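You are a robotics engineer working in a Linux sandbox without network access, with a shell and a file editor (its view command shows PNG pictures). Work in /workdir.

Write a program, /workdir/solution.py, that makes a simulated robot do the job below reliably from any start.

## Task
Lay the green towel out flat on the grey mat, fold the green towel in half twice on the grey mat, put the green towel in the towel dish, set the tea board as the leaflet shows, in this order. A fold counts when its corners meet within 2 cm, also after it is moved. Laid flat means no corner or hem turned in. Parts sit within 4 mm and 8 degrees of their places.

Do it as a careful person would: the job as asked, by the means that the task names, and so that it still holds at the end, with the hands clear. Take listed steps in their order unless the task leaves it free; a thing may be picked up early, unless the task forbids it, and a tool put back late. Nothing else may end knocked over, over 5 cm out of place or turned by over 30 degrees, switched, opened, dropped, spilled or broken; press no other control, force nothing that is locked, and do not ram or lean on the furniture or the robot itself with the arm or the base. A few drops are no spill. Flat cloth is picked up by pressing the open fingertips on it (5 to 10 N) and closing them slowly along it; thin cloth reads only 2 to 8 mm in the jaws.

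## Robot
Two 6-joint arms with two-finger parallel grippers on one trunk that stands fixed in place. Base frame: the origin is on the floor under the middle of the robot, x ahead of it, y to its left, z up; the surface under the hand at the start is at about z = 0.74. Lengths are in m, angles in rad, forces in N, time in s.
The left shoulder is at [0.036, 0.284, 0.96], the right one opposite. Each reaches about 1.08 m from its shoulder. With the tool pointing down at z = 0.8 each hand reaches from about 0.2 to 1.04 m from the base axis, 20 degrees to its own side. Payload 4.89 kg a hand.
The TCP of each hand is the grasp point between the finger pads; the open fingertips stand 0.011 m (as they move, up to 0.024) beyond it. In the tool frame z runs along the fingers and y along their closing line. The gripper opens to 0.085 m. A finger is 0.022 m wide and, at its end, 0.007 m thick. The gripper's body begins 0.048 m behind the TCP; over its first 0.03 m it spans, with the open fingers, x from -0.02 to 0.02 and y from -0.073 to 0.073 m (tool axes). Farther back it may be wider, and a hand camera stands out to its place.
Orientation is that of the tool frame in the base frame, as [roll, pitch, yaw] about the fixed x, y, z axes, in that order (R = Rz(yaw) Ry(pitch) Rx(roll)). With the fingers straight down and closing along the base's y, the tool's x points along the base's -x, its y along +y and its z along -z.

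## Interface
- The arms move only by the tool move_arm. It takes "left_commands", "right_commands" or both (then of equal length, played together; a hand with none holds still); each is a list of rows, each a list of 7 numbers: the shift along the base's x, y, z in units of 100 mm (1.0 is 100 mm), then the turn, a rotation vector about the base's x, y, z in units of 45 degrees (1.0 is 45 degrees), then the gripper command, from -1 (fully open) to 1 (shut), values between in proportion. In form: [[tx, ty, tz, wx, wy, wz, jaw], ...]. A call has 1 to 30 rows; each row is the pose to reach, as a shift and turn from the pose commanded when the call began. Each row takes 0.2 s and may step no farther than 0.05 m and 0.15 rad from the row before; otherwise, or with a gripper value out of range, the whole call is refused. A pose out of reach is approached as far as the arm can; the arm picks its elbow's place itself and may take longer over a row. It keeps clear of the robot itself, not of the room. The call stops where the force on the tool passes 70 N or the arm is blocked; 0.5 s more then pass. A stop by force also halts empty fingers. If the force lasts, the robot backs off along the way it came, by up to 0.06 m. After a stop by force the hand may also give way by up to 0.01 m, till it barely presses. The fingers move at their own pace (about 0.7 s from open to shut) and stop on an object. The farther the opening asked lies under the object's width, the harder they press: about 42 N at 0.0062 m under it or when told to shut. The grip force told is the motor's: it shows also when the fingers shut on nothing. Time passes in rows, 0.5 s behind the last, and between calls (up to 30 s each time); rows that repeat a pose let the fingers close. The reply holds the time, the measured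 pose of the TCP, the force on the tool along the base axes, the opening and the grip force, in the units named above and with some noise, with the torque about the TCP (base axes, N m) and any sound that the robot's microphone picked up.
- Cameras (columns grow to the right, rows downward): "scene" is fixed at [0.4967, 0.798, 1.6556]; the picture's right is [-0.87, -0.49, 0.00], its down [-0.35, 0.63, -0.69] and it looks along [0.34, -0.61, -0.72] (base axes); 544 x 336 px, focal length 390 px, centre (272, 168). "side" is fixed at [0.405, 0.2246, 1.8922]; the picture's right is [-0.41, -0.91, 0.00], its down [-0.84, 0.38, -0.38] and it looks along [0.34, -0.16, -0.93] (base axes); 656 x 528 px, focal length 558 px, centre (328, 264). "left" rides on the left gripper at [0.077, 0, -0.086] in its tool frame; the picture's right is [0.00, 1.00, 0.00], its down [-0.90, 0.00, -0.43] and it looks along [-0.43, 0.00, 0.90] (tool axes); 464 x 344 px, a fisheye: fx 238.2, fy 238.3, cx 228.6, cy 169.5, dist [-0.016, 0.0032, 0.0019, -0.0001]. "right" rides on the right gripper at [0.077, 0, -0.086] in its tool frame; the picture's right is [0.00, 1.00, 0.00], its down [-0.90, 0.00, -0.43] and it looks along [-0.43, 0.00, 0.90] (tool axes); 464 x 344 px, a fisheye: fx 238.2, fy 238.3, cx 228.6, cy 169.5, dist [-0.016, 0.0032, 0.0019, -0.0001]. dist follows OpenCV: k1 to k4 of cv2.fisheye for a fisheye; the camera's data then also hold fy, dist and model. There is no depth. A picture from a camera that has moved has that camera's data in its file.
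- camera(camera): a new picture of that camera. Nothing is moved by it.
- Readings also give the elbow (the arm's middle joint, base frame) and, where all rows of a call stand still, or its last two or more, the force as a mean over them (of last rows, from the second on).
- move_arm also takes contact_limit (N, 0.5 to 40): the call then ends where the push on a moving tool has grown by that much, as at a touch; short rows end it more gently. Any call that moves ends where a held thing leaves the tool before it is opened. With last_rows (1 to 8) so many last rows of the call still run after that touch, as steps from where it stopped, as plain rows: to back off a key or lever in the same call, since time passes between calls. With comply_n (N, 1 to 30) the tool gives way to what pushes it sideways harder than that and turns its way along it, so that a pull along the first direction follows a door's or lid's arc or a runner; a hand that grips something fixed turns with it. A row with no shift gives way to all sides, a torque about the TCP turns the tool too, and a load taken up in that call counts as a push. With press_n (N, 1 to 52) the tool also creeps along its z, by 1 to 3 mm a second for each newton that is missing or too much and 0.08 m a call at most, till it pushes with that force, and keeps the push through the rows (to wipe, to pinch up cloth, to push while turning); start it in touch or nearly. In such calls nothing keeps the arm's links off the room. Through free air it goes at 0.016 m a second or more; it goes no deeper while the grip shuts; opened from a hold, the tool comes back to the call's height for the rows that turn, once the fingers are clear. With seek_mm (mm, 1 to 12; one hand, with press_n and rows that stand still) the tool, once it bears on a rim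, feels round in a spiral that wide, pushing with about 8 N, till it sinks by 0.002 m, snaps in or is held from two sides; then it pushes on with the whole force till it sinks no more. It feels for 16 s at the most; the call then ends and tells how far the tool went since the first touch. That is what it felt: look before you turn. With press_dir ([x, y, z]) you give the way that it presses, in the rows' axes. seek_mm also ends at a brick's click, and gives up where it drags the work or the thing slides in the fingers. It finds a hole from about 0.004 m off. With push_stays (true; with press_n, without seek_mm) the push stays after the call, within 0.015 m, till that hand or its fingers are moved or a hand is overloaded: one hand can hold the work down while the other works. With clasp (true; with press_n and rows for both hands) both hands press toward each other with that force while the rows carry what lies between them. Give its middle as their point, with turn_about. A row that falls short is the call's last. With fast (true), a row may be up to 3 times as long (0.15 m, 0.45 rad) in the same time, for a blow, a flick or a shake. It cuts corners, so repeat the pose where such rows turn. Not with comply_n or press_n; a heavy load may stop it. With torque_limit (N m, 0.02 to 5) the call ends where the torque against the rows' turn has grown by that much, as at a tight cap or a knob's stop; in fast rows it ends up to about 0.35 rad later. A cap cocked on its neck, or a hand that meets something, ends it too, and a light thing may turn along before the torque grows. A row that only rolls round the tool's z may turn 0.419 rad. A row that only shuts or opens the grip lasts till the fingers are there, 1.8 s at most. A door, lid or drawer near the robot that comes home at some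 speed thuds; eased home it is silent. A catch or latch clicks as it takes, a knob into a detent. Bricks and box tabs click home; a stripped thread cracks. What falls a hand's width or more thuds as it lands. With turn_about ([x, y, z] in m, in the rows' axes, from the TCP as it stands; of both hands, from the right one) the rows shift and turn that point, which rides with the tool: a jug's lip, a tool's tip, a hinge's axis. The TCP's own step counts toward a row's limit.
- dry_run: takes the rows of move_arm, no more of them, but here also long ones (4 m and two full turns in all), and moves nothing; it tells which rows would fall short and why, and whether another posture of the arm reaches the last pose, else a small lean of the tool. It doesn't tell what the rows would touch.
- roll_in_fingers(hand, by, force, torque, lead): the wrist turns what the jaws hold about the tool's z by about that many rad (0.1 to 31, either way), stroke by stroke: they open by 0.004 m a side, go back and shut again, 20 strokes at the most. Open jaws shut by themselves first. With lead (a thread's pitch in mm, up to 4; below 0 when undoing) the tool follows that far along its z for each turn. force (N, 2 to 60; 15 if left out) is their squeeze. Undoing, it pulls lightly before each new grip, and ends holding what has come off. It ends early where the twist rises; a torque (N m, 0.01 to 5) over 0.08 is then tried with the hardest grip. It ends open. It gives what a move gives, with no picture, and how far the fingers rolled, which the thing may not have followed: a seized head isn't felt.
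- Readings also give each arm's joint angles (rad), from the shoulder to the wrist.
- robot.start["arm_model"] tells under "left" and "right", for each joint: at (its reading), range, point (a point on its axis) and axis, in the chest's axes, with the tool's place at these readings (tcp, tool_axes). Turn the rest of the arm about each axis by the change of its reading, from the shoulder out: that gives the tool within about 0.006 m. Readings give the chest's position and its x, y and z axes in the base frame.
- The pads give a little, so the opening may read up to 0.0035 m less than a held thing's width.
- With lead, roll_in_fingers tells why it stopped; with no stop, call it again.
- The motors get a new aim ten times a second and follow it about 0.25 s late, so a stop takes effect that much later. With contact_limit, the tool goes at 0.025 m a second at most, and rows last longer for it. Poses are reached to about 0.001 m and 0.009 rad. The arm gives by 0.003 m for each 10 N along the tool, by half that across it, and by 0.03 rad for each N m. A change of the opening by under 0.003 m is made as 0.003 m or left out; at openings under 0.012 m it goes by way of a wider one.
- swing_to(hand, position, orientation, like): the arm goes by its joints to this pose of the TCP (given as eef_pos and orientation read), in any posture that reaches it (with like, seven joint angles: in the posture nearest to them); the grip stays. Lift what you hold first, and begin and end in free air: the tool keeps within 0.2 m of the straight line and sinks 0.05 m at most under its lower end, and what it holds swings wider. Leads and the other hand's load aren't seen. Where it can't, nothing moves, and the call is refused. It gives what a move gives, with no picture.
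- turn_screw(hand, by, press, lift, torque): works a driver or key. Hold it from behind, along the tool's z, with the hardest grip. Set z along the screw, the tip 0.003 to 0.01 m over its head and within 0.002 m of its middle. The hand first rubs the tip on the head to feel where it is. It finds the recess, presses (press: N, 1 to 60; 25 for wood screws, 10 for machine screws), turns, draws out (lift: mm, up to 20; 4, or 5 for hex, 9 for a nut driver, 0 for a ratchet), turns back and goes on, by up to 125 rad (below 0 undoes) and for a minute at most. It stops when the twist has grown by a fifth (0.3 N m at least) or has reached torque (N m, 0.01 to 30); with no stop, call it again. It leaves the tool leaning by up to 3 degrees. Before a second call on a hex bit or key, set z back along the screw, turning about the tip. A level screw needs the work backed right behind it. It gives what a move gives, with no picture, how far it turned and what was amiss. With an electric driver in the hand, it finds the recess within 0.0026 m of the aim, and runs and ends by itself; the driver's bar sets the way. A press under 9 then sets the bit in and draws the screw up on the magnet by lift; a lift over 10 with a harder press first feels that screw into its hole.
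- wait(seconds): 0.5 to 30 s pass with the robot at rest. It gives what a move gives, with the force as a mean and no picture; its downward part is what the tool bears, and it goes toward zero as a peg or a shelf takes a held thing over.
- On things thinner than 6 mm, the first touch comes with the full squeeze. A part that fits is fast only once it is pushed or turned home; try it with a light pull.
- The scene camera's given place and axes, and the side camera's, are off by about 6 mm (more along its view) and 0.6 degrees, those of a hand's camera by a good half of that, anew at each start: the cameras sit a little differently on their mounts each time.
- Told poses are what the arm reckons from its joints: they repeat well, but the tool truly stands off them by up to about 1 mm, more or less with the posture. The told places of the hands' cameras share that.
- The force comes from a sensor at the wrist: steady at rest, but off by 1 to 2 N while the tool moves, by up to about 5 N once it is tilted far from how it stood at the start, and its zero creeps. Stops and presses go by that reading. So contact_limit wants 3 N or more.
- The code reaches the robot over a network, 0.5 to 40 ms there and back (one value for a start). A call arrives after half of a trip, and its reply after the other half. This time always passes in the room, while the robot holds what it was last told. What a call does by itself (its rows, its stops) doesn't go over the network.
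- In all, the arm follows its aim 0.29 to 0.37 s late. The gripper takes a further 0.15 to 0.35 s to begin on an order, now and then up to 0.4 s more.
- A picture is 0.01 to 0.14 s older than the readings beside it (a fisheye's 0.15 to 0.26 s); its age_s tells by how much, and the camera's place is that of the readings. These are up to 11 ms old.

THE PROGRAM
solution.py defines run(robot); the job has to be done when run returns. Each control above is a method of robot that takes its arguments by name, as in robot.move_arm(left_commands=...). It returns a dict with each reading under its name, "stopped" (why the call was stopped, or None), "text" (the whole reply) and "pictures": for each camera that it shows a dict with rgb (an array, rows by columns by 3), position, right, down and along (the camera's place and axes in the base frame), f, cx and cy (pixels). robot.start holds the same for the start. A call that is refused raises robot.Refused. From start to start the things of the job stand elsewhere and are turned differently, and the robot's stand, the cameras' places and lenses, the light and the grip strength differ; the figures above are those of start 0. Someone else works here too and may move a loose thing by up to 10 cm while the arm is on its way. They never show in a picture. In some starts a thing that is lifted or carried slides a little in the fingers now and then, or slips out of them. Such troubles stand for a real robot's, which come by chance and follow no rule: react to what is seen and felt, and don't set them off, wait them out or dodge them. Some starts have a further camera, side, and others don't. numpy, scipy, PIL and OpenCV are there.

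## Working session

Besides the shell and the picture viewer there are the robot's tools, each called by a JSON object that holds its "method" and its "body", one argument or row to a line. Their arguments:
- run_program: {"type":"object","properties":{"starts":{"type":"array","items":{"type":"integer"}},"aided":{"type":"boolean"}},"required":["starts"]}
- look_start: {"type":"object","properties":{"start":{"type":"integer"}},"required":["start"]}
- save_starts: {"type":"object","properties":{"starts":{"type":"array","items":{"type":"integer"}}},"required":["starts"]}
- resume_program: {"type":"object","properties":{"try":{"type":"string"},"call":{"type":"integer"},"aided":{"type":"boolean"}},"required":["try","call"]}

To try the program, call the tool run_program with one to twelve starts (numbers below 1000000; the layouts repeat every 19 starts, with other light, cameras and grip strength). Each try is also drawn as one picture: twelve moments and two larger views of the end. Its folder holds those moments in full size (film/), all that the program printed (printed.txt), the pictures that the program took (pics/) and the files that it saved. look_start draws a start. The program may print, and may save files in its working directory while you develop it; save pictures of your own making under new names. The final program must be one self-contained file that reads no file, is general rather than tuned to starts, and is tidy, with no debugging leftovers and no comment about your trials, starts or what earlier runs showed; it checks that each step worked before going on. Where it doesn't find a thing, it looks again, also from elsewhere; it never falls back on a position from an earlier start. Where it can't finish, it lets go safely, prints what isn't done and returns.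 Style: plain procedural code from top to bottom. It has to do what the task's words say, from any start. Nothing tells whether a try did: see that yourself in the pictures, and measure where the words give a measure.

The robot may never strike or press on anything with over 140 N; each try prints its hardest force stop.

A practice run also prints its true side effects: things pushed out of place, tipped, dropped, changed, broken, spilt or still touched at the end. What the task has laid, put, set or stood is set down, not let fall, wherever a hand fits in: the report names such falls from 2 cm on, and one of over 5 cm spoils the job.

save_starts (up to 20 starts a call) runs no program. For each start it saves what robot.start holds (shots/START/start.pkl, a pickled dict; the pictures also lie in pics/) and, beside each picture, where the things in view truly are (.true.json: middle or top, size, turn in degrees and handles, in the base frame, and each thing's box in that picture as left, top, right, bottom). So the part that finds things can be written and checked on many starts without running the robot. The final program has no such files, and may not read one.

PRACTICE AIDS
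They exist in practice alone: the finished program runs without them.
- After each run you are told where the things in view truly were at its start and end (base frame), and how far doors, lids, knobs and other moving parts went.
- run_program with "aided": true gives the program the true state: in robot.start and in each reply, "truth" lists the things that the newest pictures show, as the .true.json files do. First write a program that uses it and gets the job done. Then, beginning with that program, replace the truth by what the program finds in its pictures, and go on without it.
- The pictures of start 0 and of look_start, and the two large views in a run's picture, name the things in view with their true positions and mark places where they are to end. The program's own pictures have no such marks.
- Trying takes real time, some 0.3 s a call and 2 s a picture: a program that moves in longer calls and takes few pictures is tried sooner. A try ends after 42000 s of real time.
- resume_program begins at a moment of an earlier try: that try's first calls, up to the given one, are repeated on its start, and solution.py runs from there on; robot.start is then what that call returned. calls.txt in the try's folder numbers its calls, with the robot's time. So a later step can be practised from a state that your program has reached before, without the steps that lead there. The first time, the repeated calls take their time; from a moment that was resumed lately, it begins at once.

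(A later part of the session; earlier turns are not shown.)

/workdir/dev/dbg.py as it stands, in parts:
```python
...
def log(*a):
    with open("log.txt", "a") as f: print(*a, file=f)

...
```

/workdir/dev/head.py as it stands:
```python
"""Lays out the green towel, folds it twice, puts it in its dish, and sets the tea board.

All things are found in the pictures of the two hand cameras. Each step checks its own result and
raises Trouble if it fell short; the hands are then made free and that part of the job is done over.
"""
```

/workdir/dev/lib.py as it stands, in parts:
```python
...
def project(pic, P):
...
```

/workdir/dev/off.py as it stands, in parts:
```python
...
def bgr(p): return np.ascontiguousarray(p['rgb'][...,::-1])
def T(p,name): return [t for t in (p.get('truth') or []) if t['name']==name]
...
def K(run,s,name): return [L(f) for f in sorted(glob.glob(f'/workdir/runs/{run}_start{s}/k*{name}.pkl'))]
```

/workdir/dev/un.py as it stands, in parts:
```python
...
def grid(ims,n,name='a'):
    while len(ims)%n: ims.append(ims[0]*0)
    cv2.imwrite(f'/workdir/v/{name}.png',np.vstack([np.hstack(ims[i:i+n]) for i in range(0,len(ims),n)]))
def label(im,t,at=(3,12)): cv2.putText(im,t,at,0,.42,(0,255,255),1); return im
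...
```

View /workdir/v/a.png

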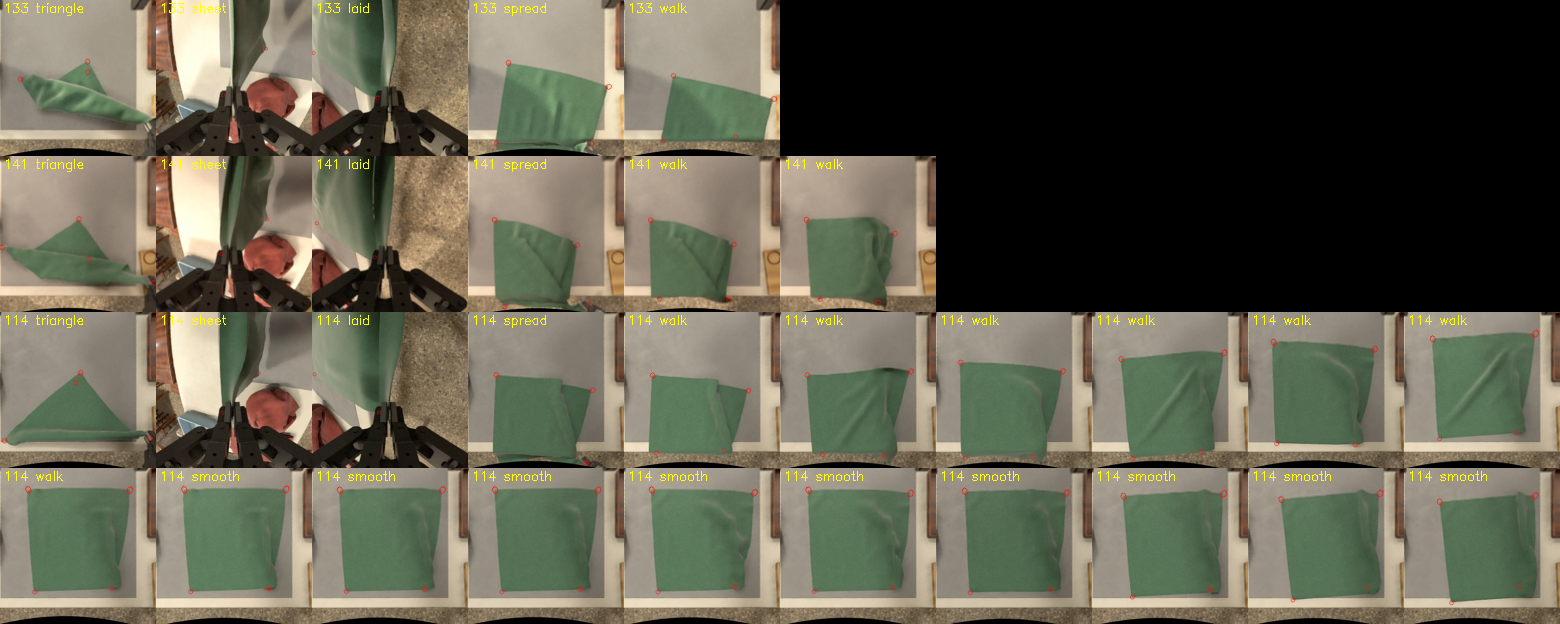

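```bash
cd /workdir && cat > /tmp/l3.py <<'E'
import sys,glob,re,ast,numpy as np
rows=[]
for run in sys.argv[1:]:
  for d in sorted(glob.glob(f'/workdir/runs/{run}_start*')):
    cur=None
    for l in open(d+'/log.txt'):
        m=re.match(r'\s+towel (\w+) open \S+ own (\[\[.*\]\])',l)
        if m:
            o=np.array(ast.literal_eval(m[2]))*1000
            if m[1]=='one': cur={'s':run+':'+d.split('start')[1],'w':None}; rows.append(cur)
            if m[1] in('walk','smooth'): flatc=o; cur=None
            if cur is not None: cur.setdefault(m[1],o); cur['flat']=flatc
        if cur and l.startswith('RESULT') and not cur['w']: cur['w']=[float(x)*1000 for x in re.findall(r'[\d.]+',l)]
out=[]
for c in rows:
    if 'two' not in c or np.ptp(c['two'],axis=0).max()>45: continue
    f=c['flat']; i=lambda v:int(np.argmax(f@v)); I2,I1,T,B=i([-1,1,0]),i([-1,-1,0]),i([1,1,0]),i([1,-1,0])
    g=lambda n,a,b,k:(c[n][a]-c[n][b])[k] if n in c else np.nan
    r=[c['s'],*c['w']]
    for a,b,s in((B,I1,1),(T,I2,-1)): r+=[s*g('one',a,b,1),s*g('staggered',a,b,1),s*g('lifted',a,b,1),g('hung',a,b,2),g('two',a,b,0),g('dish',a,b,0)]
    for a,b in((B,I1),(T,I2)): r+=[g('staggered',a,b,0),g('hung',a,b,1),g('two',a,b,1),g('dish',a,b,1)]
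    out.append(r+[g('two',I2,I1,1),g('dish',I2,I1,1)])
P=lambda r,f:print('%-8s'%r[0],*[f%v+' |'*(k in(1,7,13,17,21)) for k,v in enumerate(r[1:])])
print('          wl  wr | short B: one stg lft hng two dsh | T | side B: stg hng two dsh | T | I2')
for r in sorted(out,key=lambda r:r[7]): P([r[0],r[1]*10,r[2]*10]+r[3:],'%3.0f')
A=np.array([r[1:] for r in out]); P(['mean',*np.nanmean(A,0)],'%3.0f'); P(['sd',*np.nanstd(A,0)],'%3.0f')
E
python3 /tmp/l3.py 075 078 079; python3 /tmp/l3.py 085
```

```text
          wl  wr | short B: one stg lft hng two dsh | T | side B: stg hng two dsh | T | I2
075:81    28  28 |   4   8   9  -8  -7 -12 |  -2   5   3  -3  -5  -2 |  -5 -39 -34 -24 | -11 -15 -13 -10 | -14 -18
079:117   19  29 |   5   8   7   0   1   5 |  -5  -1  -0  -1  -4   6 | -14 -40 -33 -29 |  -1 -18  -9   1 |   2  -3
078:109   44  23 |   3   4   3   4   4   5 |  -0   2   1   3   2   6 |  -7 -15 -14 -12 |  -1  -6  -7  -3 |   1  -2
078:108   36  23 |   2   5   3   3   5   2 |  -4  -0   2   3  -2  -1 |  -6 -11  -5   0 |   0 -19 -14 -12 |   0  -2
079:118   32  27 |   0   4   2   3   6   5 |  -2   2   3   7   2   2 |  -6  -6   0   3 |  -4 -13 -11  -7 |   9   8
079:119   39  28 |  -1   3   2   3   6   5 |   1   4   2   5   0   0 |  -2  -9  -6   0 |  -3 -14 -10 -10 |  -3  -4
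079:120   48  67 |   2   4   3   8   6   6 |  -1   2  -0   5   3   4 |  -7  -1   2   2 |  -1  -3   0   2 |  12   8
078:111   30  65 |   2   5   6   9   7   5 |  -2  -0  -2   3   0   1 |  -5 -18  -4  -1 |  -6  -1  -1  -1 |  -7 -15
079:126   44  36 |   1   4   2   5   7   5 |  -0   4   4   7   3   4 |  -7  -4  -1   3 |  -7  -4  -4  -2 |   4   1
079:128   32  24 |   4   8   7   7   7 nan |  -0   1  -0   4   2 nan |  -2 -17 -12 nan |  -9 -14 -14 nan |  -1 nan
079:128   48  19 |   5   8   7  11   7   6 |  -2   3  -0  -1   0   3 |   0 -10  -6  -2 |  -1  -5  -4  -3 |  -5 -15
075:78    36  32 |   2   7   3   2   8   4 |  -1   3   1   4  -1   1 |  -2  -8  -3   3 |  -3 -16 -13 -13 |   1  -2
075:79    35  20 |  15  18  17  20   8   8 |  -3   1   2   6   4   5 | -19 -26 -12  -4 |  -1  -1  -2   2 |  -6 -13
079:128   29  19 |   2   5   7   9   8  13 |  -6  -6  -6   0  -3  -1 |  -7 -24 -20  -2 |   8  -4  -2   1 | -12 -18
079:128   32  24 |   4   7   6  10   8 nan |  -2  -3  -2   4  -1 nan |  -6 -24 -20 nan |   3  -7  -4 nan | -16 nan
078:102   32  29 |   1   6   6   7   9   5 |  -6  -1  -1   1   0   1 |   4  -1   2   5 |  -6 -10  -9  -7 |  10   9
078:110   27  19 |   1   4   3   8   9   8 |  -1   2   2   7   2   3 |  -3 -13  -8  -4 |  -2  -6  -9  -2 |  -2  -7
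079:122   27  25 |  10  10   9   8   9   8 |  -2   3  -1  12   4   5 |  -4 -13  -4   0 |  -9  -1  -1   1 |  -4  -5
079:131   36  24 |   2   6   6   6   9   7 |  -2   2  -0   7   4   0 |  -3   0   4   9 |   0  -2   2   2 |   2   6
079:116   32  29 |   4   9   5   6  10   5 |  -4  -0   2   5   2   1 |  -2  -7  -2   3 |  -5 -17 -15 -10 |   0  -2
079:118   40  21 |   4   7   8  13  10  11 |  -0   4   5   8   5   4 |  -1  -2   0   3 |  -3   5   2   1 |   5   3
079:130   32  75 |   2   5   6   7  10   6 |  -3  -2  -1   5   1  -1 |  -3 -15  -9   0 | -11 -10 -10  -5 |  -2  -4
075:86    32  24 |   1   6   4   8  11   7 |  -0   4   5   7   3   1 |  -3  -2   0   3 |  -3 -16 -17 -12 |  -1  -2
078:103   43  19 |   3   6   5  11  11   8 |  -2  -0  -2   5   2   7 |  -3  -2  -1   5 |  -6  -4  -1   0 |   1  -1
078:107   33  30 |   2   4   7   8  11   5 |   5  10   8  15   9  10 |  -8  -4  -3   2 |  -9  -4  -9  -7 |  11   3
079:130   41  20 |   5  10   9  10  11  10 |  -4  -0  -0   5   1   3 |  -2  -1   0   5 |  -7  -2  -4  -3 |   3   2
075:80    36  19 |   7  12   9  12  12  12 |  -6  -2   2   2   4   4 |  -5   0   1   4 |  -1  11   8   6 |   6  -8
078:99    36  33 |   5   9   8  11  12  11 |  -3  -0  -0   7   3   3 |  -2  -7  -1  11 |  -4  -4  -2  -1 |  -7  -8
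079:115   36  32 |  -1   3   2   9  12   5 |  -0   2   5   6   1   0 |  -5  -1   0   7 |  -3 -12 -10  -6 |   0   1
078:104   32  32 |   3   7   9  11  13  11 |  -4  -0  -0  13   8   9 |   5  -5   4   9 |  -3  -1   2   1 |  -5 -14
078:112   41  36 |   2   6   6  14  14  13 |  -5  -1  -2   9   6   5 |  -5   0   4   6 |  -3  14  13   7 |  -2  -8
078:113   31  19 |  15  15  15  15  14  13 |  -5  -2  -3   3   1   0 |  -8 -23 -15 -10 |  -7 -12 -11  -8 |  -1   1
079:114   28  20 |   0   3   3   9  14   9 |   1   5   6   6   3   2 |  -8  -5  -2   5 |  -4 -15 -13  -8 |  -1  -4
079:114   32  28 |  -1   5   3   8  14 nan |  -0   3   4   4   0 nan |  -7  -4  -1 nan |  -8 -19 -17 nan |  -1 nan
079:118   40  27 |   2   6   7  14  14  10 |  -1  -0   1   9   5   4 |  -2  -7  -2   4 |  -8  -6  -2  -1 |  -6  -9
075:82    29  77 |   2   4   2   8  15   8 |  -3   2   6  19   8   8 |  -1  -6   3   4 |  -3  -7   1   1 |   0  -3
078:106   29  29 |   3   5   6  13  15  10 |  -4  -0   1  10   6   7 |  -2   5   6   7 |  -2  11   8   7 |  -6  -9
079:118   27  23 |   4   7   8  19  20 nan |  -3  -1   1  14  12 nan |  -1   5   8 nan |  -6  14  10 nan |  -3 nan
mean       3   3 |   3   7   6   8   9   7 |  -2   1   1   6   2   3 |  -4  -9  -5   0 |  -4  -6  -5  -3 |  -1  -4
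sd         1   1 |   3   3   3   5   5   4 |   2   3   3   4   3   3 |   4  11   9   8 |   4   9   8   5 |   6   7
          wl  wr | short B: one stg lft hng two dsh | T | side B: stg hng two dsh | T | I2
085:128   29  19 |   1   6   9  14  15   8 |  -2   2   1   5   6   7 |  -3  -9   0   2 |  -6  -2  -1  -1 |   1  -1
085:136   29  23 |   4  10  18  19  17  14 |  -4  -4  11  13  13   8 |  -4  -5   1  -1 |  -9   0   2   2 |  -5  -7
085:137   41  24 |   1   6  17  16  18  15 |  -3  -0  12  14  14  12 |  -4  -9  -1   0 |  -7   7   7   4 |  -6  -7
085:138   29  21 |   3   5  18  17  18  20 |  -3  -0  12  16  14  10 |  -4  -7  -2  -1 | -10   2   2   1 |  -1  -1
085:135   30  27 |   0   4  17  18  21  20 |  -2   2  17  17  15  13 |  -4  -4   1   2 |  -3  -7  -7  -3 |  -6 -21
mean       3   2 |   2   6  16  17  18  15 |  -3   0  11  13  12  10 |  -4  -7  -0   0 |  -7   0   1   1 |  -3  -7
sd         0   0 |   1   2   3   2   2   4 |   1   2   5   4   3   2 |   0   2   1   1 |   2   5   5   2 |   3   7
```

```bash
cd /workdir; cat > /tmp/h1.py <<'E'
exec(open('/workdir/dev/un.py').read())
ims=[]
for run,s,k in (('075',81,0),('079',128,0),('079',128,3),('078',108,0),('079',114,1),('079',116,0),('079',126,0),('078',103,0),('079',120,0),('078',112,0),('078',106,0),('079',118,1)):
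    p=[p for p in K(run,s,'hung') if p['tcp']['left'][0][0]<.6][k]
    im=bgr(p).copy(); o=np.array(T(p,'green towel')[0]['own_corners'])
    im=cv2.resize(im[20:280,130:330],None,fx=1.3,fy=1.3,interpolation=cv2.INTER_CUBIC); im=np.clip(255*(im/np.percentile(im,90))**.7,0,255).astype(np.uint8)
    for c in o: cv2.circle(im,tuple(((project(p,c)-[130,20])*1.3).astype(int)),3,(0,0,255),1)
    ims.append(label(im,f'{run}:{s}')); print(s,((o[np.argsort(o[:,0])]-p['tcp']['left'][0])*1000).round().astype(int).tolist(), np.linalg.norm(p['tcp']['left'][0]-p['tcp']['right'][0]).round(3))
grid(ims,6)
E
rm -f v/a.png; python3 /tmp/h1.py
```

```text
81 [[-12, -27, -175], [5, 8, -166], [8, -12, -172], [23, -31, -174]] 0.145
128 [[-1, -17, -165], [12, -3, -169], [22, -1, -169], [23, -18, -162]] 0.142
128 [[-19, -10, -163], [-9, -6, -163], [2, 2, -168], [32, -22, -159]] 0.144
108 [[-14, -21, -166], [-8, -2, -169], [13, 3, -169], [21, -8, -166]] 0.142
114 [[0, -22, -164], [7, -3, -168], [16, -5, -160], [16, -1, -168]] 0.146
116 [[-7, -19, -166], [12, -2, -171], [15, -1, -172], [22, -8, -166]] 0.144
126 [[-10, -9, -162], [8, -5, -169], [9, -9, -169], [13, -13, -164]] 0.141
103 [[10, -14, -164], [17, -10, -169], [22, -6, -170], [25, -8, -159]] 0.146
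120 [[2, -3, -166], [9, -9, -171], [10, 0, -171], [16, -10, -163]] 0.145
112 [[3, -14, -167], [12, -28, -176], [13, -25, -163], [14, -25, -177]] 0.145
106 [[6, -16, -165], [15, -27, -175], [20, -20, -176], [23, -15, -163]] 0.148
118 [[-7, -12, -164], [6, -26, -178], [16, -17, -178], [24, -12, -159]] 0.142
```

View /workdir/v/a.png

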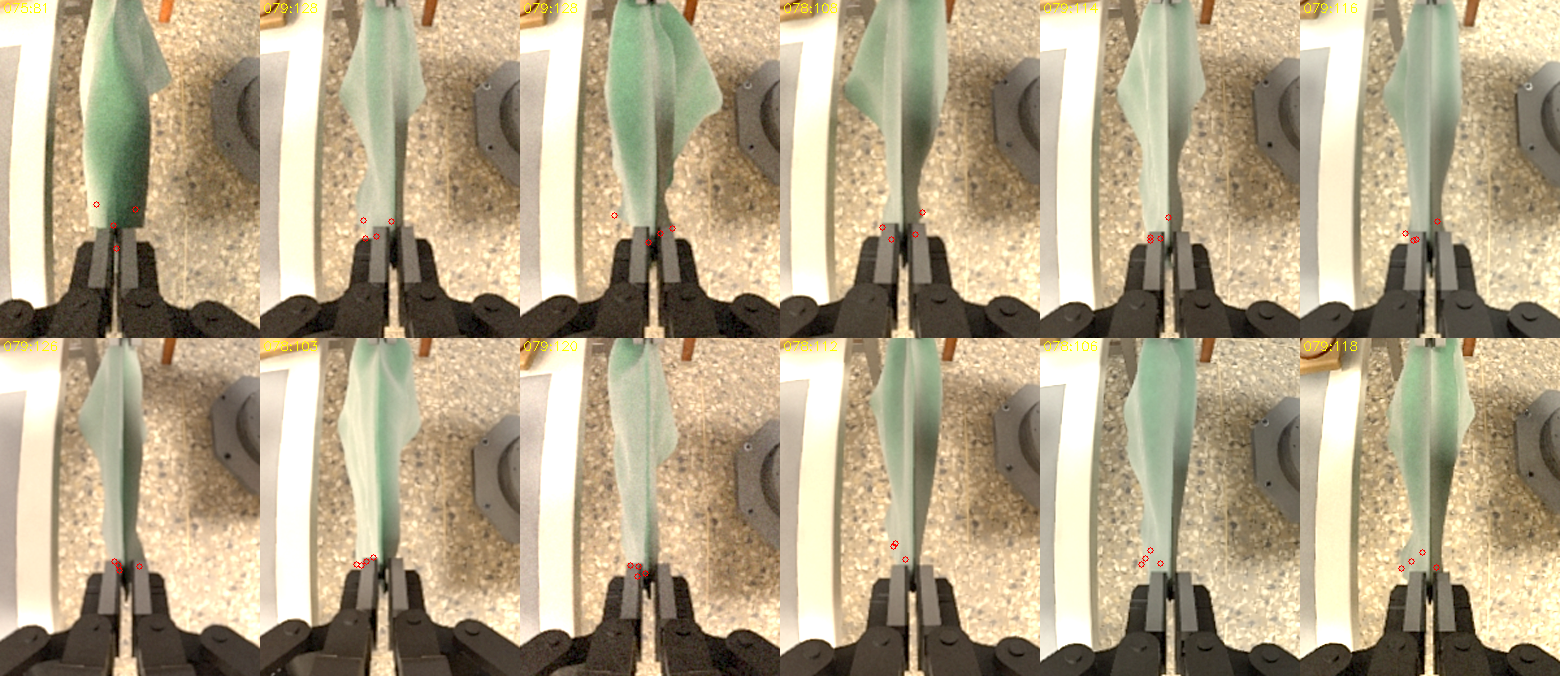

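```bash
cd /workdir && wc -l dev/lib.py dev/see.py dev/tsee.py dev/fl.py dev/f5.py dev/tea.py dev/main.py dev/head.py dev/dbg.py && cat all.sh && cat dev/f5.py
```

```text
  292 dev/lib.py
  317 dev/see.py
   86 dev/tsee.py
  415 dev/fl.py
  192 dev/f5.py
  242 dev/tea.py
   37 dev/main.py
    5 dev/head.py
   44 dev/dbg.py
 1630 total
#!/bin/bash
cd /workdir; ./mk.sh dev/tsee.py dev/fl.py dev/f5.py dev/tea.py dev/main.py "$@"
def folded(rim, size, slack, bluntness):
    """The corners of the towel's outline, which has that size and sharp corners if its layers lie on each other."""
    if rim is None:
        raise Trouble("the towel is not where it was laid")
    corners, sides, blunt = measure(rim)
    log("FOLDED", sides.round(3), "blunt %.3f" % blunt, corners.mean(0).round(3))
    if abs(sides - size).sum() > slack or blunt > bluntness:
        raise Trouble("the corners of the folded towel do not meet")
    return corners


def fold_one(corners):
    """Both hands lift the towel by its middle line and lay it down doubled, with the crease toward the robot."""
    ends = {"right": (corners[0] + corners[1]) / 2, "left": (corners[2] + corners[3]) / 2}
    across, least = unit(ends["left"] - ends["right"]), {"left": 0.0, "right": 0.55}
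    ends = {h: ends[h] + 0.016 * k * across for h, k in zip(HANDS, (-1, 1))}
    for attempt in range(3):
        pinch({h: grip(h, ends[h], np.cross(across, UP), angle(-across), least[h], 0.012) for h in HANDS if not holds(h)}, 0.04, 7 + attempt, 0.012)
        if all(map(holds, HANDS)):
            break
    else:
        raise Trouble("the towel's middle line could not be pinched")
    half = np.linalg.norm(ends["left"] - ends["right"]) / 2

    def both(way, opening=0.0):
        return {h: [tips(h, V(S["mat"][0] + x, S["lane"] + k * half, TOP + z), -np.pi / 2, opening, least=least[h]) for x, z in way]
                for h, k in zip(HANDS, (1, -1))}

    move(**both([(-0.038, 0.12), (0.0, 0.175), (0.035, 0.17)]), step=0.03, hold=4)
    snap("left", "hung")
    move(**both([(0.035, 0.152), (0.015, 0.138), (-0.06, 0.13), (-0.115, 0.075), (-0.16, 0.025), (-0.178, 0.008)]), step=0.025, hold=1)
    snap("left", "placed")
    move(**both([(-0.178, 0.009)], 0.02), hold=3)
    move(**both([(-0.19, 0.012)], 0.04), hold=2)
    snap("left", "opened")
    withdraw()


def bare_margin(corners):
    """The upper layer is drawn toward the crease until a strip of the lower one is bare. Gives the middle of the lower hem."""
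    across = unit(corners[3] + corners[2] - corners[1] - corners[0])
    ahead = np.cross(across, UP)
    hem, crease = (corners[1] + corners[2]) / 2, (corners[0] + corners[3]) / 2
    for attempt in range(4):
        view = turn(UP, angle(ahead) + 0.6) @ tool(np.pi, 0.45, np.pi)
        go("left", above("left", 0.84), (lifted(hem, TOP + 0.08) - 0.02 * ahead, view, 0.085), (lifted(hem, TOP + 0.04) - 0.02 * ahead,), hold=2)
        end, bare = hem_lines(shot("left", "margin"), hem, ahead)
        hem = hem + end * ahead
        if bare > 0.016:
            break
        if bare > 0.008 - 0.0002 * attempt:
            return hem
        go("left", above("left", 0.84))
        tug(crease + 0.028 * ahead, min(bare - 0.0115, -0.0055) * ahead, force=7 + attempt, opening=0.07)
    raise Trouble("the lower layer's hem could not be bared")


def fold_two(corners, hem):
    """The hands pinch the middle of the crease and of the lower hem, and turn the hanging towel by a quarter.

    They draw it over the table's edge, which combs its layers together, back onto the mat.
    """
    across = unit(corners[3] + corners[2] - corners[1] - corners[0])
    ahead = np.cross(across, UP)
    R = tool(angle(ahead), -0.5, angle(ahead))
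    go("left", resting(lifted(hem, TOP + 0.14) + 0.02 * ahead, tool(angle(ahead), -0.25, angle(ahead)), 0.085), resting(lifted(hem, TOP + 0.03), R, 0.085), hold=2)
    ends = {"left": hem + (hem_lines(shot("left", "hem"), hem, ahead)[0] - 0.0015) * ahead, "right": (corners[0] + corners[3]) / 2 + 0.011 * ahead}
    go("left", (lifted(hem, TOP + 0.14) + 0.02 * ahead + 0.03 * across, tool(angle(ahead), -0.25, angle(ahead)), 0.04))
    go("right", resting(lifted(ends["right"], TOP + 0.075) - 0.03 * ahead - 0.1 * across, grip("right", ends["right"], across, angle(ahead), spare=0.014)[2], 0.04))
    stand({"right": grip("right", ends["right"], across, angle(ahead), spare=0.014)}, 0.04, height=0.05)
    for hands in (HANDS, ["left"], ["left"], ["left"]):
        stand({"left": (ends["left"], across, R)}, 0.04)
        move(**{h: (None,) for h in hands}, hold=2, **pressing(7))
        snap("left", "stood")
        gather(hands, 0.04, lift=0.006)
        if holds("left"):
            break
        ends["left"] = ends["left"] - 0.0015 * ahead
    snap("left", "ridge")
    ends["left"] = ends["left"] - 0.01 * ahead
    go("left", (None, None, 0.026), hold=2)
    go("left", resting(lifted(ends["left"], TOP + 0.004), R, 0.026), step=0.005, hold=2)
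    snap("left", "regrip")
    go("left", *[(None, None, w) for w in (0.018, 0.01, 0.0)], hold=2)
    move(**{h: above(h, pose(h)[0][2] + 0.024) for h in HANDS})
    log("REGRIP", width("left"))
    snap("left", "lifted")
    if not all(map(holds, HANDS)):
        raise Trouble("the folded towel's middle line could not be pinched")
    if width("left") < 0.00255:
        raise Trouble("only one layer of the folded towel was pinched")
    half, middle = np.linalg.norm(ends["left"] - ends["right"]) / 2 - 0.001, (ends["left"] + ends["right"]) / 2

    def both(way, opening=0.0):
        return {"left": [resting(lifted(p, TOP + z) + half * flat(yaw), tool(yaw, -0.5, yaw), opening) for p, z, yaw in way],
                "right": [tips("right", lifted(p, TOP + z) - half * flat(yaw), yaw, opening) for p, z, yaw in way]}

    def at(*way):
        return [(V(S["mat"][0] + x, S["edge"] + 0.012 + half, 0), z, np.pi / 2) for x, z in way]

    goal = at((-0.13, 0))[0][0]
    move(**both([(middle + (goal - middle) * shift, z, angle(ahead) * (1 - t) + np.pi / 2 * t) for shift, z, t in
                 ((0.15, 0.07, 0), (0.8, 0.12, 0.15), (1, 0.17, 0.4), (1, 0.175, 0.7), (1, 0.175, 1))]), step=0.03, spin=0.1)
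    if not all(map(holds, HANDS)):
        raise Trouble("the towel slipped out of the fingers")
    move(**both(at((-0.29, 0.17), (-0.3, 0.1))), step=0.04, hold=2)
    snap("left", "hung")
    move(**both(at((-0.19, 0.095), (-0.115, 0.055), (-0.065, 0.018), (-0.05, 0.008))), step=0.025, hold=1)
    snap("left", "placed")
    move(**both(at((-0.04, 0.01)), 0.024), hold=4)
    withdraw()


def locate_dish():
    """The dish's middle and its axes, as the left hand sees them."""
    for x, y, z in ((0, -0.3, 0.28), (-0.05, -0.25, 0.35), (-0.05, -0.1, 0.4)):
        go("left", (on_mat(x, y, z), tool(0, 0.3, -0.2), 0.085), hold=2)
        found = find_dish(shot("left", "dishlook"), on_mat(x + 0.05, y))
        if found:
            S["dish"] = found[0], turn(UP, found[1])
            return
    raise Trouble("the towel dish was not found")


def carry(corners):
    """The left hand gathers the closed corner of the folded towel and draws it over the rim into the dish, all layers trailing."""
    inward = unit(corners[3] - corners[1])
    for attempt in range(3):
        start = corners[1] + (0.017 + 0.007 * attempt) * inward
        pinch({"left": grip("left", start, np.cross(UP, inward), angle(inward))}, 0.072, lift=0.004)
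        snap("left", "gathered")
        if width("left") > 0.003 - 0.001 * attempt:
            break
        go("left", (None, None, 0.04), hold=3)
    else:
        raise Trouble("the folded towel could not be pinched")
    dish, frame = S["dish"]
    goal, yaw = dish + frame @ [0.058, -0.069, 0] + 0.004 * attempt * inward, angle(frame @ [-1, 1, 0])
    way = [tips("left", lifted(start + (goal - start) * t, TOP + z), yaw, level=0.75, spare=0.008) for t, z in ((0.04, 0.03), (0.12, 0.05), (0.45, 0.055), (0.8, 0.04), (0.92, 0.025), (1, 0.009))]
    for w in way[:3], way[3:]:
        go("left", *w, step=0.012, hold=1)
        snap("left", "carried")
    go("left", (None, None, 0.035), hold=4)
    withdraw(["left"])
    go("left", (lifted(dish, 0.94) + [-0.04, 0.04, 0], tool(0, 0.35, -0.3), 0.085), hold=2)
    corners = folded(outline(shot("left", "dish"), dish, TOP + 0.008, 0.2), TOWEL / 2, 0.021, 0.02)
    if abs((corners - dish) @ frame).max() > DISH / 2 + 0.005:
        raise Trouble("the towel does not lie inside the dish")
    match_corners(corners, TOP + 0.007, "cornerdish")


def loose_corners(corners, z, name):
    """What a close look at the folded towel's loose corners shows."""
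    out = unit(corners[3] - corners[1])
    go("left", above("left", 0.86))
    for lean, back in ((0.3, 0.052), (0.22, 0.066)):
        place, R = corners[3] - back * out, turn(UP, angle(out)) @ tool(np.pi, lean, np.pi)
        go("left", (lifted(place, TOP + 0.1), R, 0.085), (lifted(place, TOP + 0.055),), hold=3)
        seen = splay(shot("left", name), corners, z)
        log("   probe", name, corners.round(4).tolist())
        log("SPLAY", seen and seen[2])
        if seen:
            return seen
    raise Trouble("the loose corners of the folded towel were not seen")


def match_corners(corners, z, name):
    """Light strokes draw the top layer's loose corner toward those below it, until they are seen to meet."""
    for attempt in range(5):
        top, way, apart = loose_corners(corners, z, name)
        if apart < 0.014 + 0.001 * attempt:
            return
        tug(top + 0.025 * unit(corners[1] - corners[3]), unit(way) * min(apart - 0.008, 0.011), z=z + 0.002)
    raise Trouble("the loose corners of the folded towel do not meet")


def put_towel_away():
    """Lays the towel out, folds it twice and puts it in the dish."""
    pick_up()
    take_diagonal()
    lay_triangle()
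    take_apex()
    lay_sheet()
    walk_on()
    fold_one(smooth())
    hem = bare_margin(folded(survey("one"), (TOWEL / 2, TOWEL), 0.013, 0.012))
    fold_two(box(survey("staggered")), hem)
    locate_dish()
    corners = folded(survey("two"), TOWEL / 2, 0.017, 0.02)
    match_corners(corners, TOP + 0.002, "cornermat")
    go("left", above("left", 0.86))
    carry(corners)
```

```bash
cd /workdir && cat dev/head.py dev/lib.py dev/dbg.py dev/main.py dev/e32.py
```

```text
"""Lays out the green towel, folds it twice, puts it in its dish, and sets the tea board.

All things are found in the pictures of the two hand cameras. Each step checks its own result and
raises Trouble if it fell short; the hands are then made free and that part of the job is done over.
"""
import contextlib
import re

import numpy as np
import cv2
from scipy import ndimage, optimize
from scipy.spatial.transform import Rotation as Rot

HANDS = ("left", "right")
DOWN = np.diag([-1.0, 1.0, -1.0])
UP = np.array([0.0, 0.0, 1.0])
TOP = 0.741
MAT = 0.42
DISH = 0.205
TOWEL = 0.317
BOARD = (0.176, 0.138)
TABLE = 0.74
BOARD_TOP = 0.756
S = {}


class Trouble(Exception):
    """A step did not go as it should."""


def V(*a):
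    return np.array(a, float)


def flat(a):
    return V(np.cos(a), np.sin(a), 0)


def lifted(p, z=0.0):
    return V(p[0], p[1], z)


def angle(v):
    return np.arctan2(v[1], v[0])


def wrap(a):
    return (a + np.pi) % (2 * np.pi) - np.pi


def unit(v):
    v = np.asarray(v, float)
    return v / (np.linalg.norm(v) + 1e-12)


def turn(axis, angle):
    return Rot.from_rotvec(unit(axis) * angle).as_matrix()


def tool(yaw=0.0, lean=0.0, toward=0.0):
    """Fingers down, turned by yaw, then leaned so that they point toward that heading."""
    return turn([np.sin(toward), -np.cos(toward), 0], lean) @ turn([0, 0, 1], yaw) @ DOWN


def begin(robot):
    S.update(robot=robot, now=robot.start, laden=False, handled=False, jaw={}, fix={h: np.zeros(6) for h in HANDS})
    for h in HANDS:
        w = robot.start[h + "_gripper_width"]
        S["jaw"][h] = 0.0 if w < 0.015 else w


def pose(h):
    r = S["now"]
    return np.array(r[h + "_eef_pos"]), Rot.from_euler("xyz", r[h + "_orientation"]).as_matrix()


def note(r):
    S["now"] = r
    return r


def rows_for(h, path):
    p0, R0 = pose(h)
    return [[*((p - p0) / 0.1), *(Rot.from_matrix(R @ R0.T).as_rotvec() / (np.pi / 4)),
             float(np.clip(1 - 2 * w / 0.085, -1, 1))] for p, R, w in path]


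def between(h, a, b, t, twist=0.0):
    rv = Rot.from_matrix(b[1] @ a[1].T).as_rotvec()
    return (a[0] + (b[0] - a[0]) * t, Rot.from_rotvec(rv * t).as_matrix() @ a[1] @ turn([0, 0, 1], twist * t),
            a[2] + (b[2] - a[2]) * t)


def unwinding(h, a, b):
    """The whole turn about the tool's z, if any, that keeps the last joint off its stop between two poses."""
    rolls = [links(h, *between(h, a, b, t)[:2])["roll"] for t in np.linspace(0, 1, 9)]
    return np.unwrap(rolls)[-1] - rolls[-1]


def move(left=None, right=None, step=0.045, spin=0.14, hold=0, **opts):
    """Each hand gets a list of waypoints (p, R, opening); None entries keep the last."""
    goals = {h: g for h, g in (("left", left), ("right", right)) if g is not None}
    goals = {h: (g if isinstance(g, list) else [g]) for h, g in goals.items()}
    last = {h: (*pose(h), S["jaw"][h]) for h in goals}
    paths = {h: [] for h in goals}
    for k in range(max(map(len, goals.values()))):
        nxt, twist, n = {}, {}, 1
        for h, g in goals.items():
            w = tuple(g[min(k, len(g) - 1)]) + (None,) * 3
            nxt[h] = tuple(last[h][i] if w[i] is None else w[i] for i in range(3))
            twist[h] = unwinding(h, last[h], nxt[h])
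            turned = between(h, last[h], nxt[h], 0.01, twist[h])[1] @ last[h][1].T
            n = max(n, np.linalg.norm(nxt[h][0] - last[h][0]) / step, 100 * Rot.from_matrix(turned).magnitude() / spin)
        n = int(np.ceil(n))
        for h in goals:
            paths[h] += [between(h, last[h], nxt[h], t, twist[h]) for t in np.arange(1, n + 1) / n]
        last = nxt
    for h in goals:
        paths[h] += [paths[h][-1]] * hold
    for h in goals:
        for p, R, _ in paths[h]:
            if not feasible(h, p, R, -0.003):
                log("INFEASIBLE", h, p.round(3), {k: np.round(v, 3).tolist() for k, v in links(h, p, R).items() if k not in ("elbow", "across")})
                raise Trouble("a place is out of the " + h + " arm's reach")
    for first in range(0, len(paths[h]), 30):
        rows = {h: paths[h][first:first + 30] for h in goals}
        try:
            r = note(S["robot"].move_arm(**{h + "_commands": rows_for(h, rows[h]) for h in goals}, **opts))
        except S["robot"].Refused as refusal:
            raise Trouble(str(refusal))
        why = r["stopped"] or ""
        row = re.search(r"row (\d+)", why)
        last = (int(row[1]) if row else len(rows[h])) - 1
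        S["jaw"].update({h: rows[h][last][2] for h in goals})
        if S["laden"] and not squeezes("right"):
            say("LOST")
            raise Trouble("a thing slipped out of the fingers")
        if "left the tool" in why:
            say("flicker")
            return move(**{h: paths[h][first + last:] for h in goals}, step=step, spin=spin, **opts)
        if why and "contact_limit" in opts:
            break
        if why or "out of reach" in r["text"]:
            say("STOPPED")
            raise Trouble(why or "an arm fell short")
    return r


def go(h, *way, **opts):
    return move(**{h: list(way)}, **opts)


def shot(h, name=""):
    return corrected(S["robot"].camera(camera=h)["pictures"][h], S["fix"][h])


def axes(pic):
    return np.array([pic["right"], pic["down"], pic["along"]], float)


def project(pic, P):
    q = (np.asarray(P, float) - pic["position"]) @ axes(pic).T
    if "dist" not in pic:
        return q[..., :2] / np.maximum(q[..., 2:], 1e-6) * pic["f"] + [pic["cx"], pic["cy"]]
    r = np.hypot(q[..., 0], q[..., 1]) + 1e-12
    t = np.arctan2(r, q[..., 2])
    d = t * (1 + sum(k * t ** (2 * i + 2) for i, k in enumerate(pic["dist"]))) / r
    return q[..., :2] * d[..., None] * [pic["f"], pic["fy"]] + [pic["cx"], pic["cy"]]


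def rays(pic, uv):
    m = (np.asarray(uv, float) - [pic["cx"], pic["cy"]]) / [pic["f"], pic.get("fy", pic["f"])]
    if "dist" not in pic:
        q = np.concatenate([m, np.ones_like(m[..., :1])], -1)
    else:
        d = np.linalg.norm(m, axis=-1, keepdims=True) + 1e-12
        t = d
        for _ in range(5):
            t = d / (1 + sum(k * t ** (2 * i + 2) for i, k in enumerate(pic["dist"])))
        q = np.concatenate([m / d * np.sin(t), np.cos(t)], -1)
    q = q @ axes(pic)
    return q / np.linalg.norm(q, axis=-1, keepdims=True)


def on_plane(pic, uv, z):
    d = rays(pic, uv)
    return pic["position"] + d * ((z - pic["position"][2]) / d[..., 2:])


def links(h, p, R):
    """Elbow, forearm end and wrist centre for a tool pose, the reach to spare and the last joint's turn."""
    model = S["robot"].start["arm_model"][h]
    base = np.array(model["point"][0]) + S["robot"].start["chest position"]
    side = 1.0 if h == "right" else -1.0
    wrist = p - 0.242 * R[:, 2]
    d = wrist - base
    a = np.arctan2(d[1], d[0]) - side * np.arcsin(min(1.0, 0.134 / np.hypot(d[0], d[1])))
    out, across = np.array([np.cos(a), np.sin(a), 0]), np.array([-np.sin(a), np.cos(a), 0])
    u = unit(np.cross(R[:, 2], across))
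    end = wrist - 0.1 * u - side * 0.134 * across
    r, z = (end - base) @ out, (end - base)[2]
    far = np.hypot(r, z)
    rise = np.arctan2(z, r) + np.arccos(np.clip((far ** 2 + 0.425 ** 2 - 0.392 ** 2) / (0.85 * far), -1, 1))
    elbow = base + 0.425 * (np.cos(rise) * out + [0, 0, np.sin(rise)])
    bend = np.arctan2(u[2], u @ out) - np.arctan2((end - elbow)[2], (end - elbow) @ out)
    return dict(elbow=elbow, end=end, wrist=wrist, across=side * across, spare=0.817 - far, bend=bend,
                roll=np.arctan2(-R[:, 1] @ u, -R[:, 0] @ u), skew=abs(R[:, 2] @ across))


def feasible(h, p, R, spare=0.015):
    k = links(h, p, R)
    clear = all(k[j][2] > 0.872 - max(0, 0.565 - k[j][0]) for j in ("end", "wrist"))
    return clear and k["spare"] > spare and k["skew"] < 0.93 and abs(k["roll"]) < 3.03 and k["bend"] < 3.12 - 3 * spare


def width(h):
    return S["now"][h + "_gripper_width"]


def squeezes(h):
    return S["now"][h + "_finger_force"] > 4


def heading(h, p):
    """The direction in which the arm stretches to reach p."""
    base = np.array(S["robot"].start["arm_model"][h]["point"][0]) + S["robot"].start["chest position"]
    d = (p - base)[:2]
    return angle(d) + (1 if h == "left" else -1) * np.arcsin(0.134 / np.linalg.norm(d))


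def point(head, lean, roll=0.0):
    """Fingers leaned from straight down toward a heading, then rolled about their own line."""
    return tool(head, lean, head) @ turn(UP, roll)


def upright(h, p, yaw, level=0.62, spare=0.016, least=0.0):
    """Fingers down and turned by yaw; leaned only as far as the reach needs, up to level about their closing line."""
    out = flat(heading(h, p))
    side = flat(yaw) * (1 if flat(yaw) @ out > 0 else -1)
    for k in np.arange(least, 1.2, 0.02):
        R = turn(np.cross(out, UP), max(0, k - level)) @ tool(yaw, min(k, level), angle(side))
        if links(h, over(p, R, 0.0), R)["spare"] > spare:
            break
    return R


def tip_length(opening):
    """How far the fingertips stand beyond the TCP."""
    return 0.024 - 0.05715 * (1 - np.sqrt(1 - ((opening / 2 - 0.0054) / 0.05715) ** 2))


def fingertips(h):
    p, R = pose(h)
    return p + R[:, 2] * tip_length(min(width(h), 0.085))


def over(p, R, opening):
    """The TCP's place at which the lowest point between the fingertips is at p."""
    return p - R[:, 2] * tip_length(opening) - R[:, 0] * 0.011 * np.clip(-R[2, 0] * 10, -1, 1)


def resting(p, R, opening=0.0):
    """The waypoint that brings the lower fingertip to p's height."""
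    return over(p + UP * abs(R[2, 1]) * (opening / 2 + 0.007), R, opening), R, opening


def tips(h, p, yaw, opening=0.0, **leaning):
    """The waypoint that brings the fingertips to p, as upright as the reach allows."""
    return resting(p, upright(h, p, yaw, **leaning), opening)


def drawn_in(h, p, spare=0.005):
    """The waypoint at p with the tool's present axes, drawn in as far as the reach needs."""
    while links(h, p, pose(h)[1])["spare"] < spare:
        p = p - 0.004 * flat(heading(h, p))
    return (p,)


def at_height(h, z, spare=0.005):
    return drawn_in(h, lifted(pose(h)[0], z), spare)


def aside(h):
    """The waypoint that takes a hand outward, away from the other one."""
    p, R = pose(h)
    ways = [drawn_in(h, p + [0, shift if h == "left" else -shift, 0.02]) for shift in (0.1, 0.06, 0.03)]
    return next((way for way in ways if feasible(h, way[0], R, 0)), (p,))


def above(h, z):
    return at_height(h, max(pose(h)[0][2], z))


def wrench(h):
    """The force on the tool, and the torque about the middle between the fingertips."""
    force, torque = (V(*S["now"][h + key]) for key in ("_wrist_force", "_torque"))
    return force, torque - np.cross(fingertips(h) - pose(h)[0], force)

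import pickle as _pk, time as _time
_N = [0]
_T0 = _time.time()
def log(*a):
    with open("log.txt", "a") as f: print(*a, file=f)

def truth(name, r=None):
    r = r or S["now"]
    return [x for x in (r.get("truth") or []) if x["name"] == name]

def shot(cam, name=""):
    r = S["robot"].camera(camera=cam)
    if cam not in r["pictures"]: return
    raw = r["pictures"][cam]
    p = corrected(raw, S["fix"].get(cam, np.zeros(6))); p["truth"] = r.get("truth"); p["tcp"] = {h: pose(h) for h in HANDS}; p["fix"] = S["fix"].get(cam); p["mat"] = S.get("mat")
    _N[0] += 1
    _pk.dump(p, open(f"k{_N[0]:03d}_{cam}_{name}.pkl", "wb"))
    t = truth("green towel", r)
    if t:
        o = S["own"] = np.array(t[0]["own_corners"])
        log("   towel", name, "open", t[0].get("lies_open"), "own", t[0].get("own_corners"), "top", t[0].get("top_z"), "spread %.3f" % np.linalg.norm(o[:, None] - o, axis=-1).max(), "k%d" % _N[0])
    return p
snap = shot

def say(tag, r=None):
    r = r or S["now"]
    extra = [l for l in r["text"].split("\n") if not l.startswith(("left_", "right_", "time_s", "chest", "stopped")) and "joints allow" not in l]
    log(tag, "t=%.1f" % r["time_s"], "wall=%.0f" % (_time.time() - _T0), (r["stopped"] or "")[:60], *[f"| {h[0]} {r[h+'_eef_pos']} F{r[h+'_wrist_force']} w={r[h+'_gripper_width']}" for h in HANDS], *extra)

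def which():
    sig = {0:0.5228,1:0.5703,2:0.6114,3:0.6881,4:0.6177,5:0.5573,6:0.5538,7:0.6676,8:0.5516,9:0.6831,10:0.5944,11:0.6646,12:0.6473,13:0.6341,14:0.5341,15:0.5735,16:0.5489,17:0.6543,18:0.5749}
    return min(sig, key=lambda k: abs(sig[k] - S["robot"].start["left_eef_pos"][0]))

def compare(pic, kind, place, spout=None):
    name = {'teapot': 'clay teapot', 'strainer': 'tea strainer', 'lid': 'teapot lid', 'cup': 'tasting cup'}.get(kind, 'tea board')
    ts = [t for t in (pic.get("truth") or []) if t["name"] == name]
    if place is None or not ts: return log("   true", kind, place, "-")
    if name == 'tea board':
        t = ts[0]; a = np.radians(t["yaw"])
        ts = [dict(t, centre=V(*t["centre"]) + u * flat(a) + v * flat(a + np.pi / 2)) for u, v in ((0, .0355), (-.061, -.041), (0, -.041), (.061, -.041))]
    t = min(ts, key=lambda t: np.linalg.norm((V(*t["centre"]) - place)[:2]))
    log("   true", kind, "error", ((place - t["centre"])[:2] * 1000).round(1), "foot", t["foot_top_z"][0], "tilt", t["tilt"], "yaw", t["yaw"],
        "spout error %.1f" % np.degrees(wrap(spout - np.radians(t["yaw"] + 180))) if kind == "teapot" and spout is not None else "")


def persist(job, recover, tries, *args):
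    """Does a job; whenever it goes wrong, the hands are made free and it is done over."""
    for attempt in range(1, tries + 1):
        try:
            return job(*args)
        except (Trouble, ValueError, IndexError) as trouble:
            log("TROUBLE", trouble); say("trouble")
            print(f"{job.__name__}, attempt {attempt}: {trouble}")
            if recover:
                persist(recover, None, 3)
    raise Trouble(f"{job.__name__} failed {tries} times")


def release():
    """Both grippers open where they are."""
    S["laden"] = False
    move(**{h: (None, None, min(0.085, width(h) + 0.02)) for h in HANDS}, hold=3)


def run(robot):
    begin(robot)
    undone = ["laying out, folding and putting away the towel", "setting the tea board"]
    try:
        persist(locate_mat, None, 3)
        persist(put_towel_away, put_down, 16)
        undone.pop(0)
        set_board()
        undone.pop(0)
    except Trouble as trouble:
        log("GAVE UP", trouble)
        print("Stopped:", trouble)
        with contextlib.suppress(Trouble):
            release()
    snap("right", "end"); say("end")
    print("Not done: " + "; ".join(undone) if undone else "The towel lies folded in its dish and the tea board is set.")


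def run(robot):
    begin(robot)
    with contextlib.suppress(Trouble):
        persist(locate_mat, None, 3)
        persist(put_towel_away, None, 1)
        print("lies folded")
```

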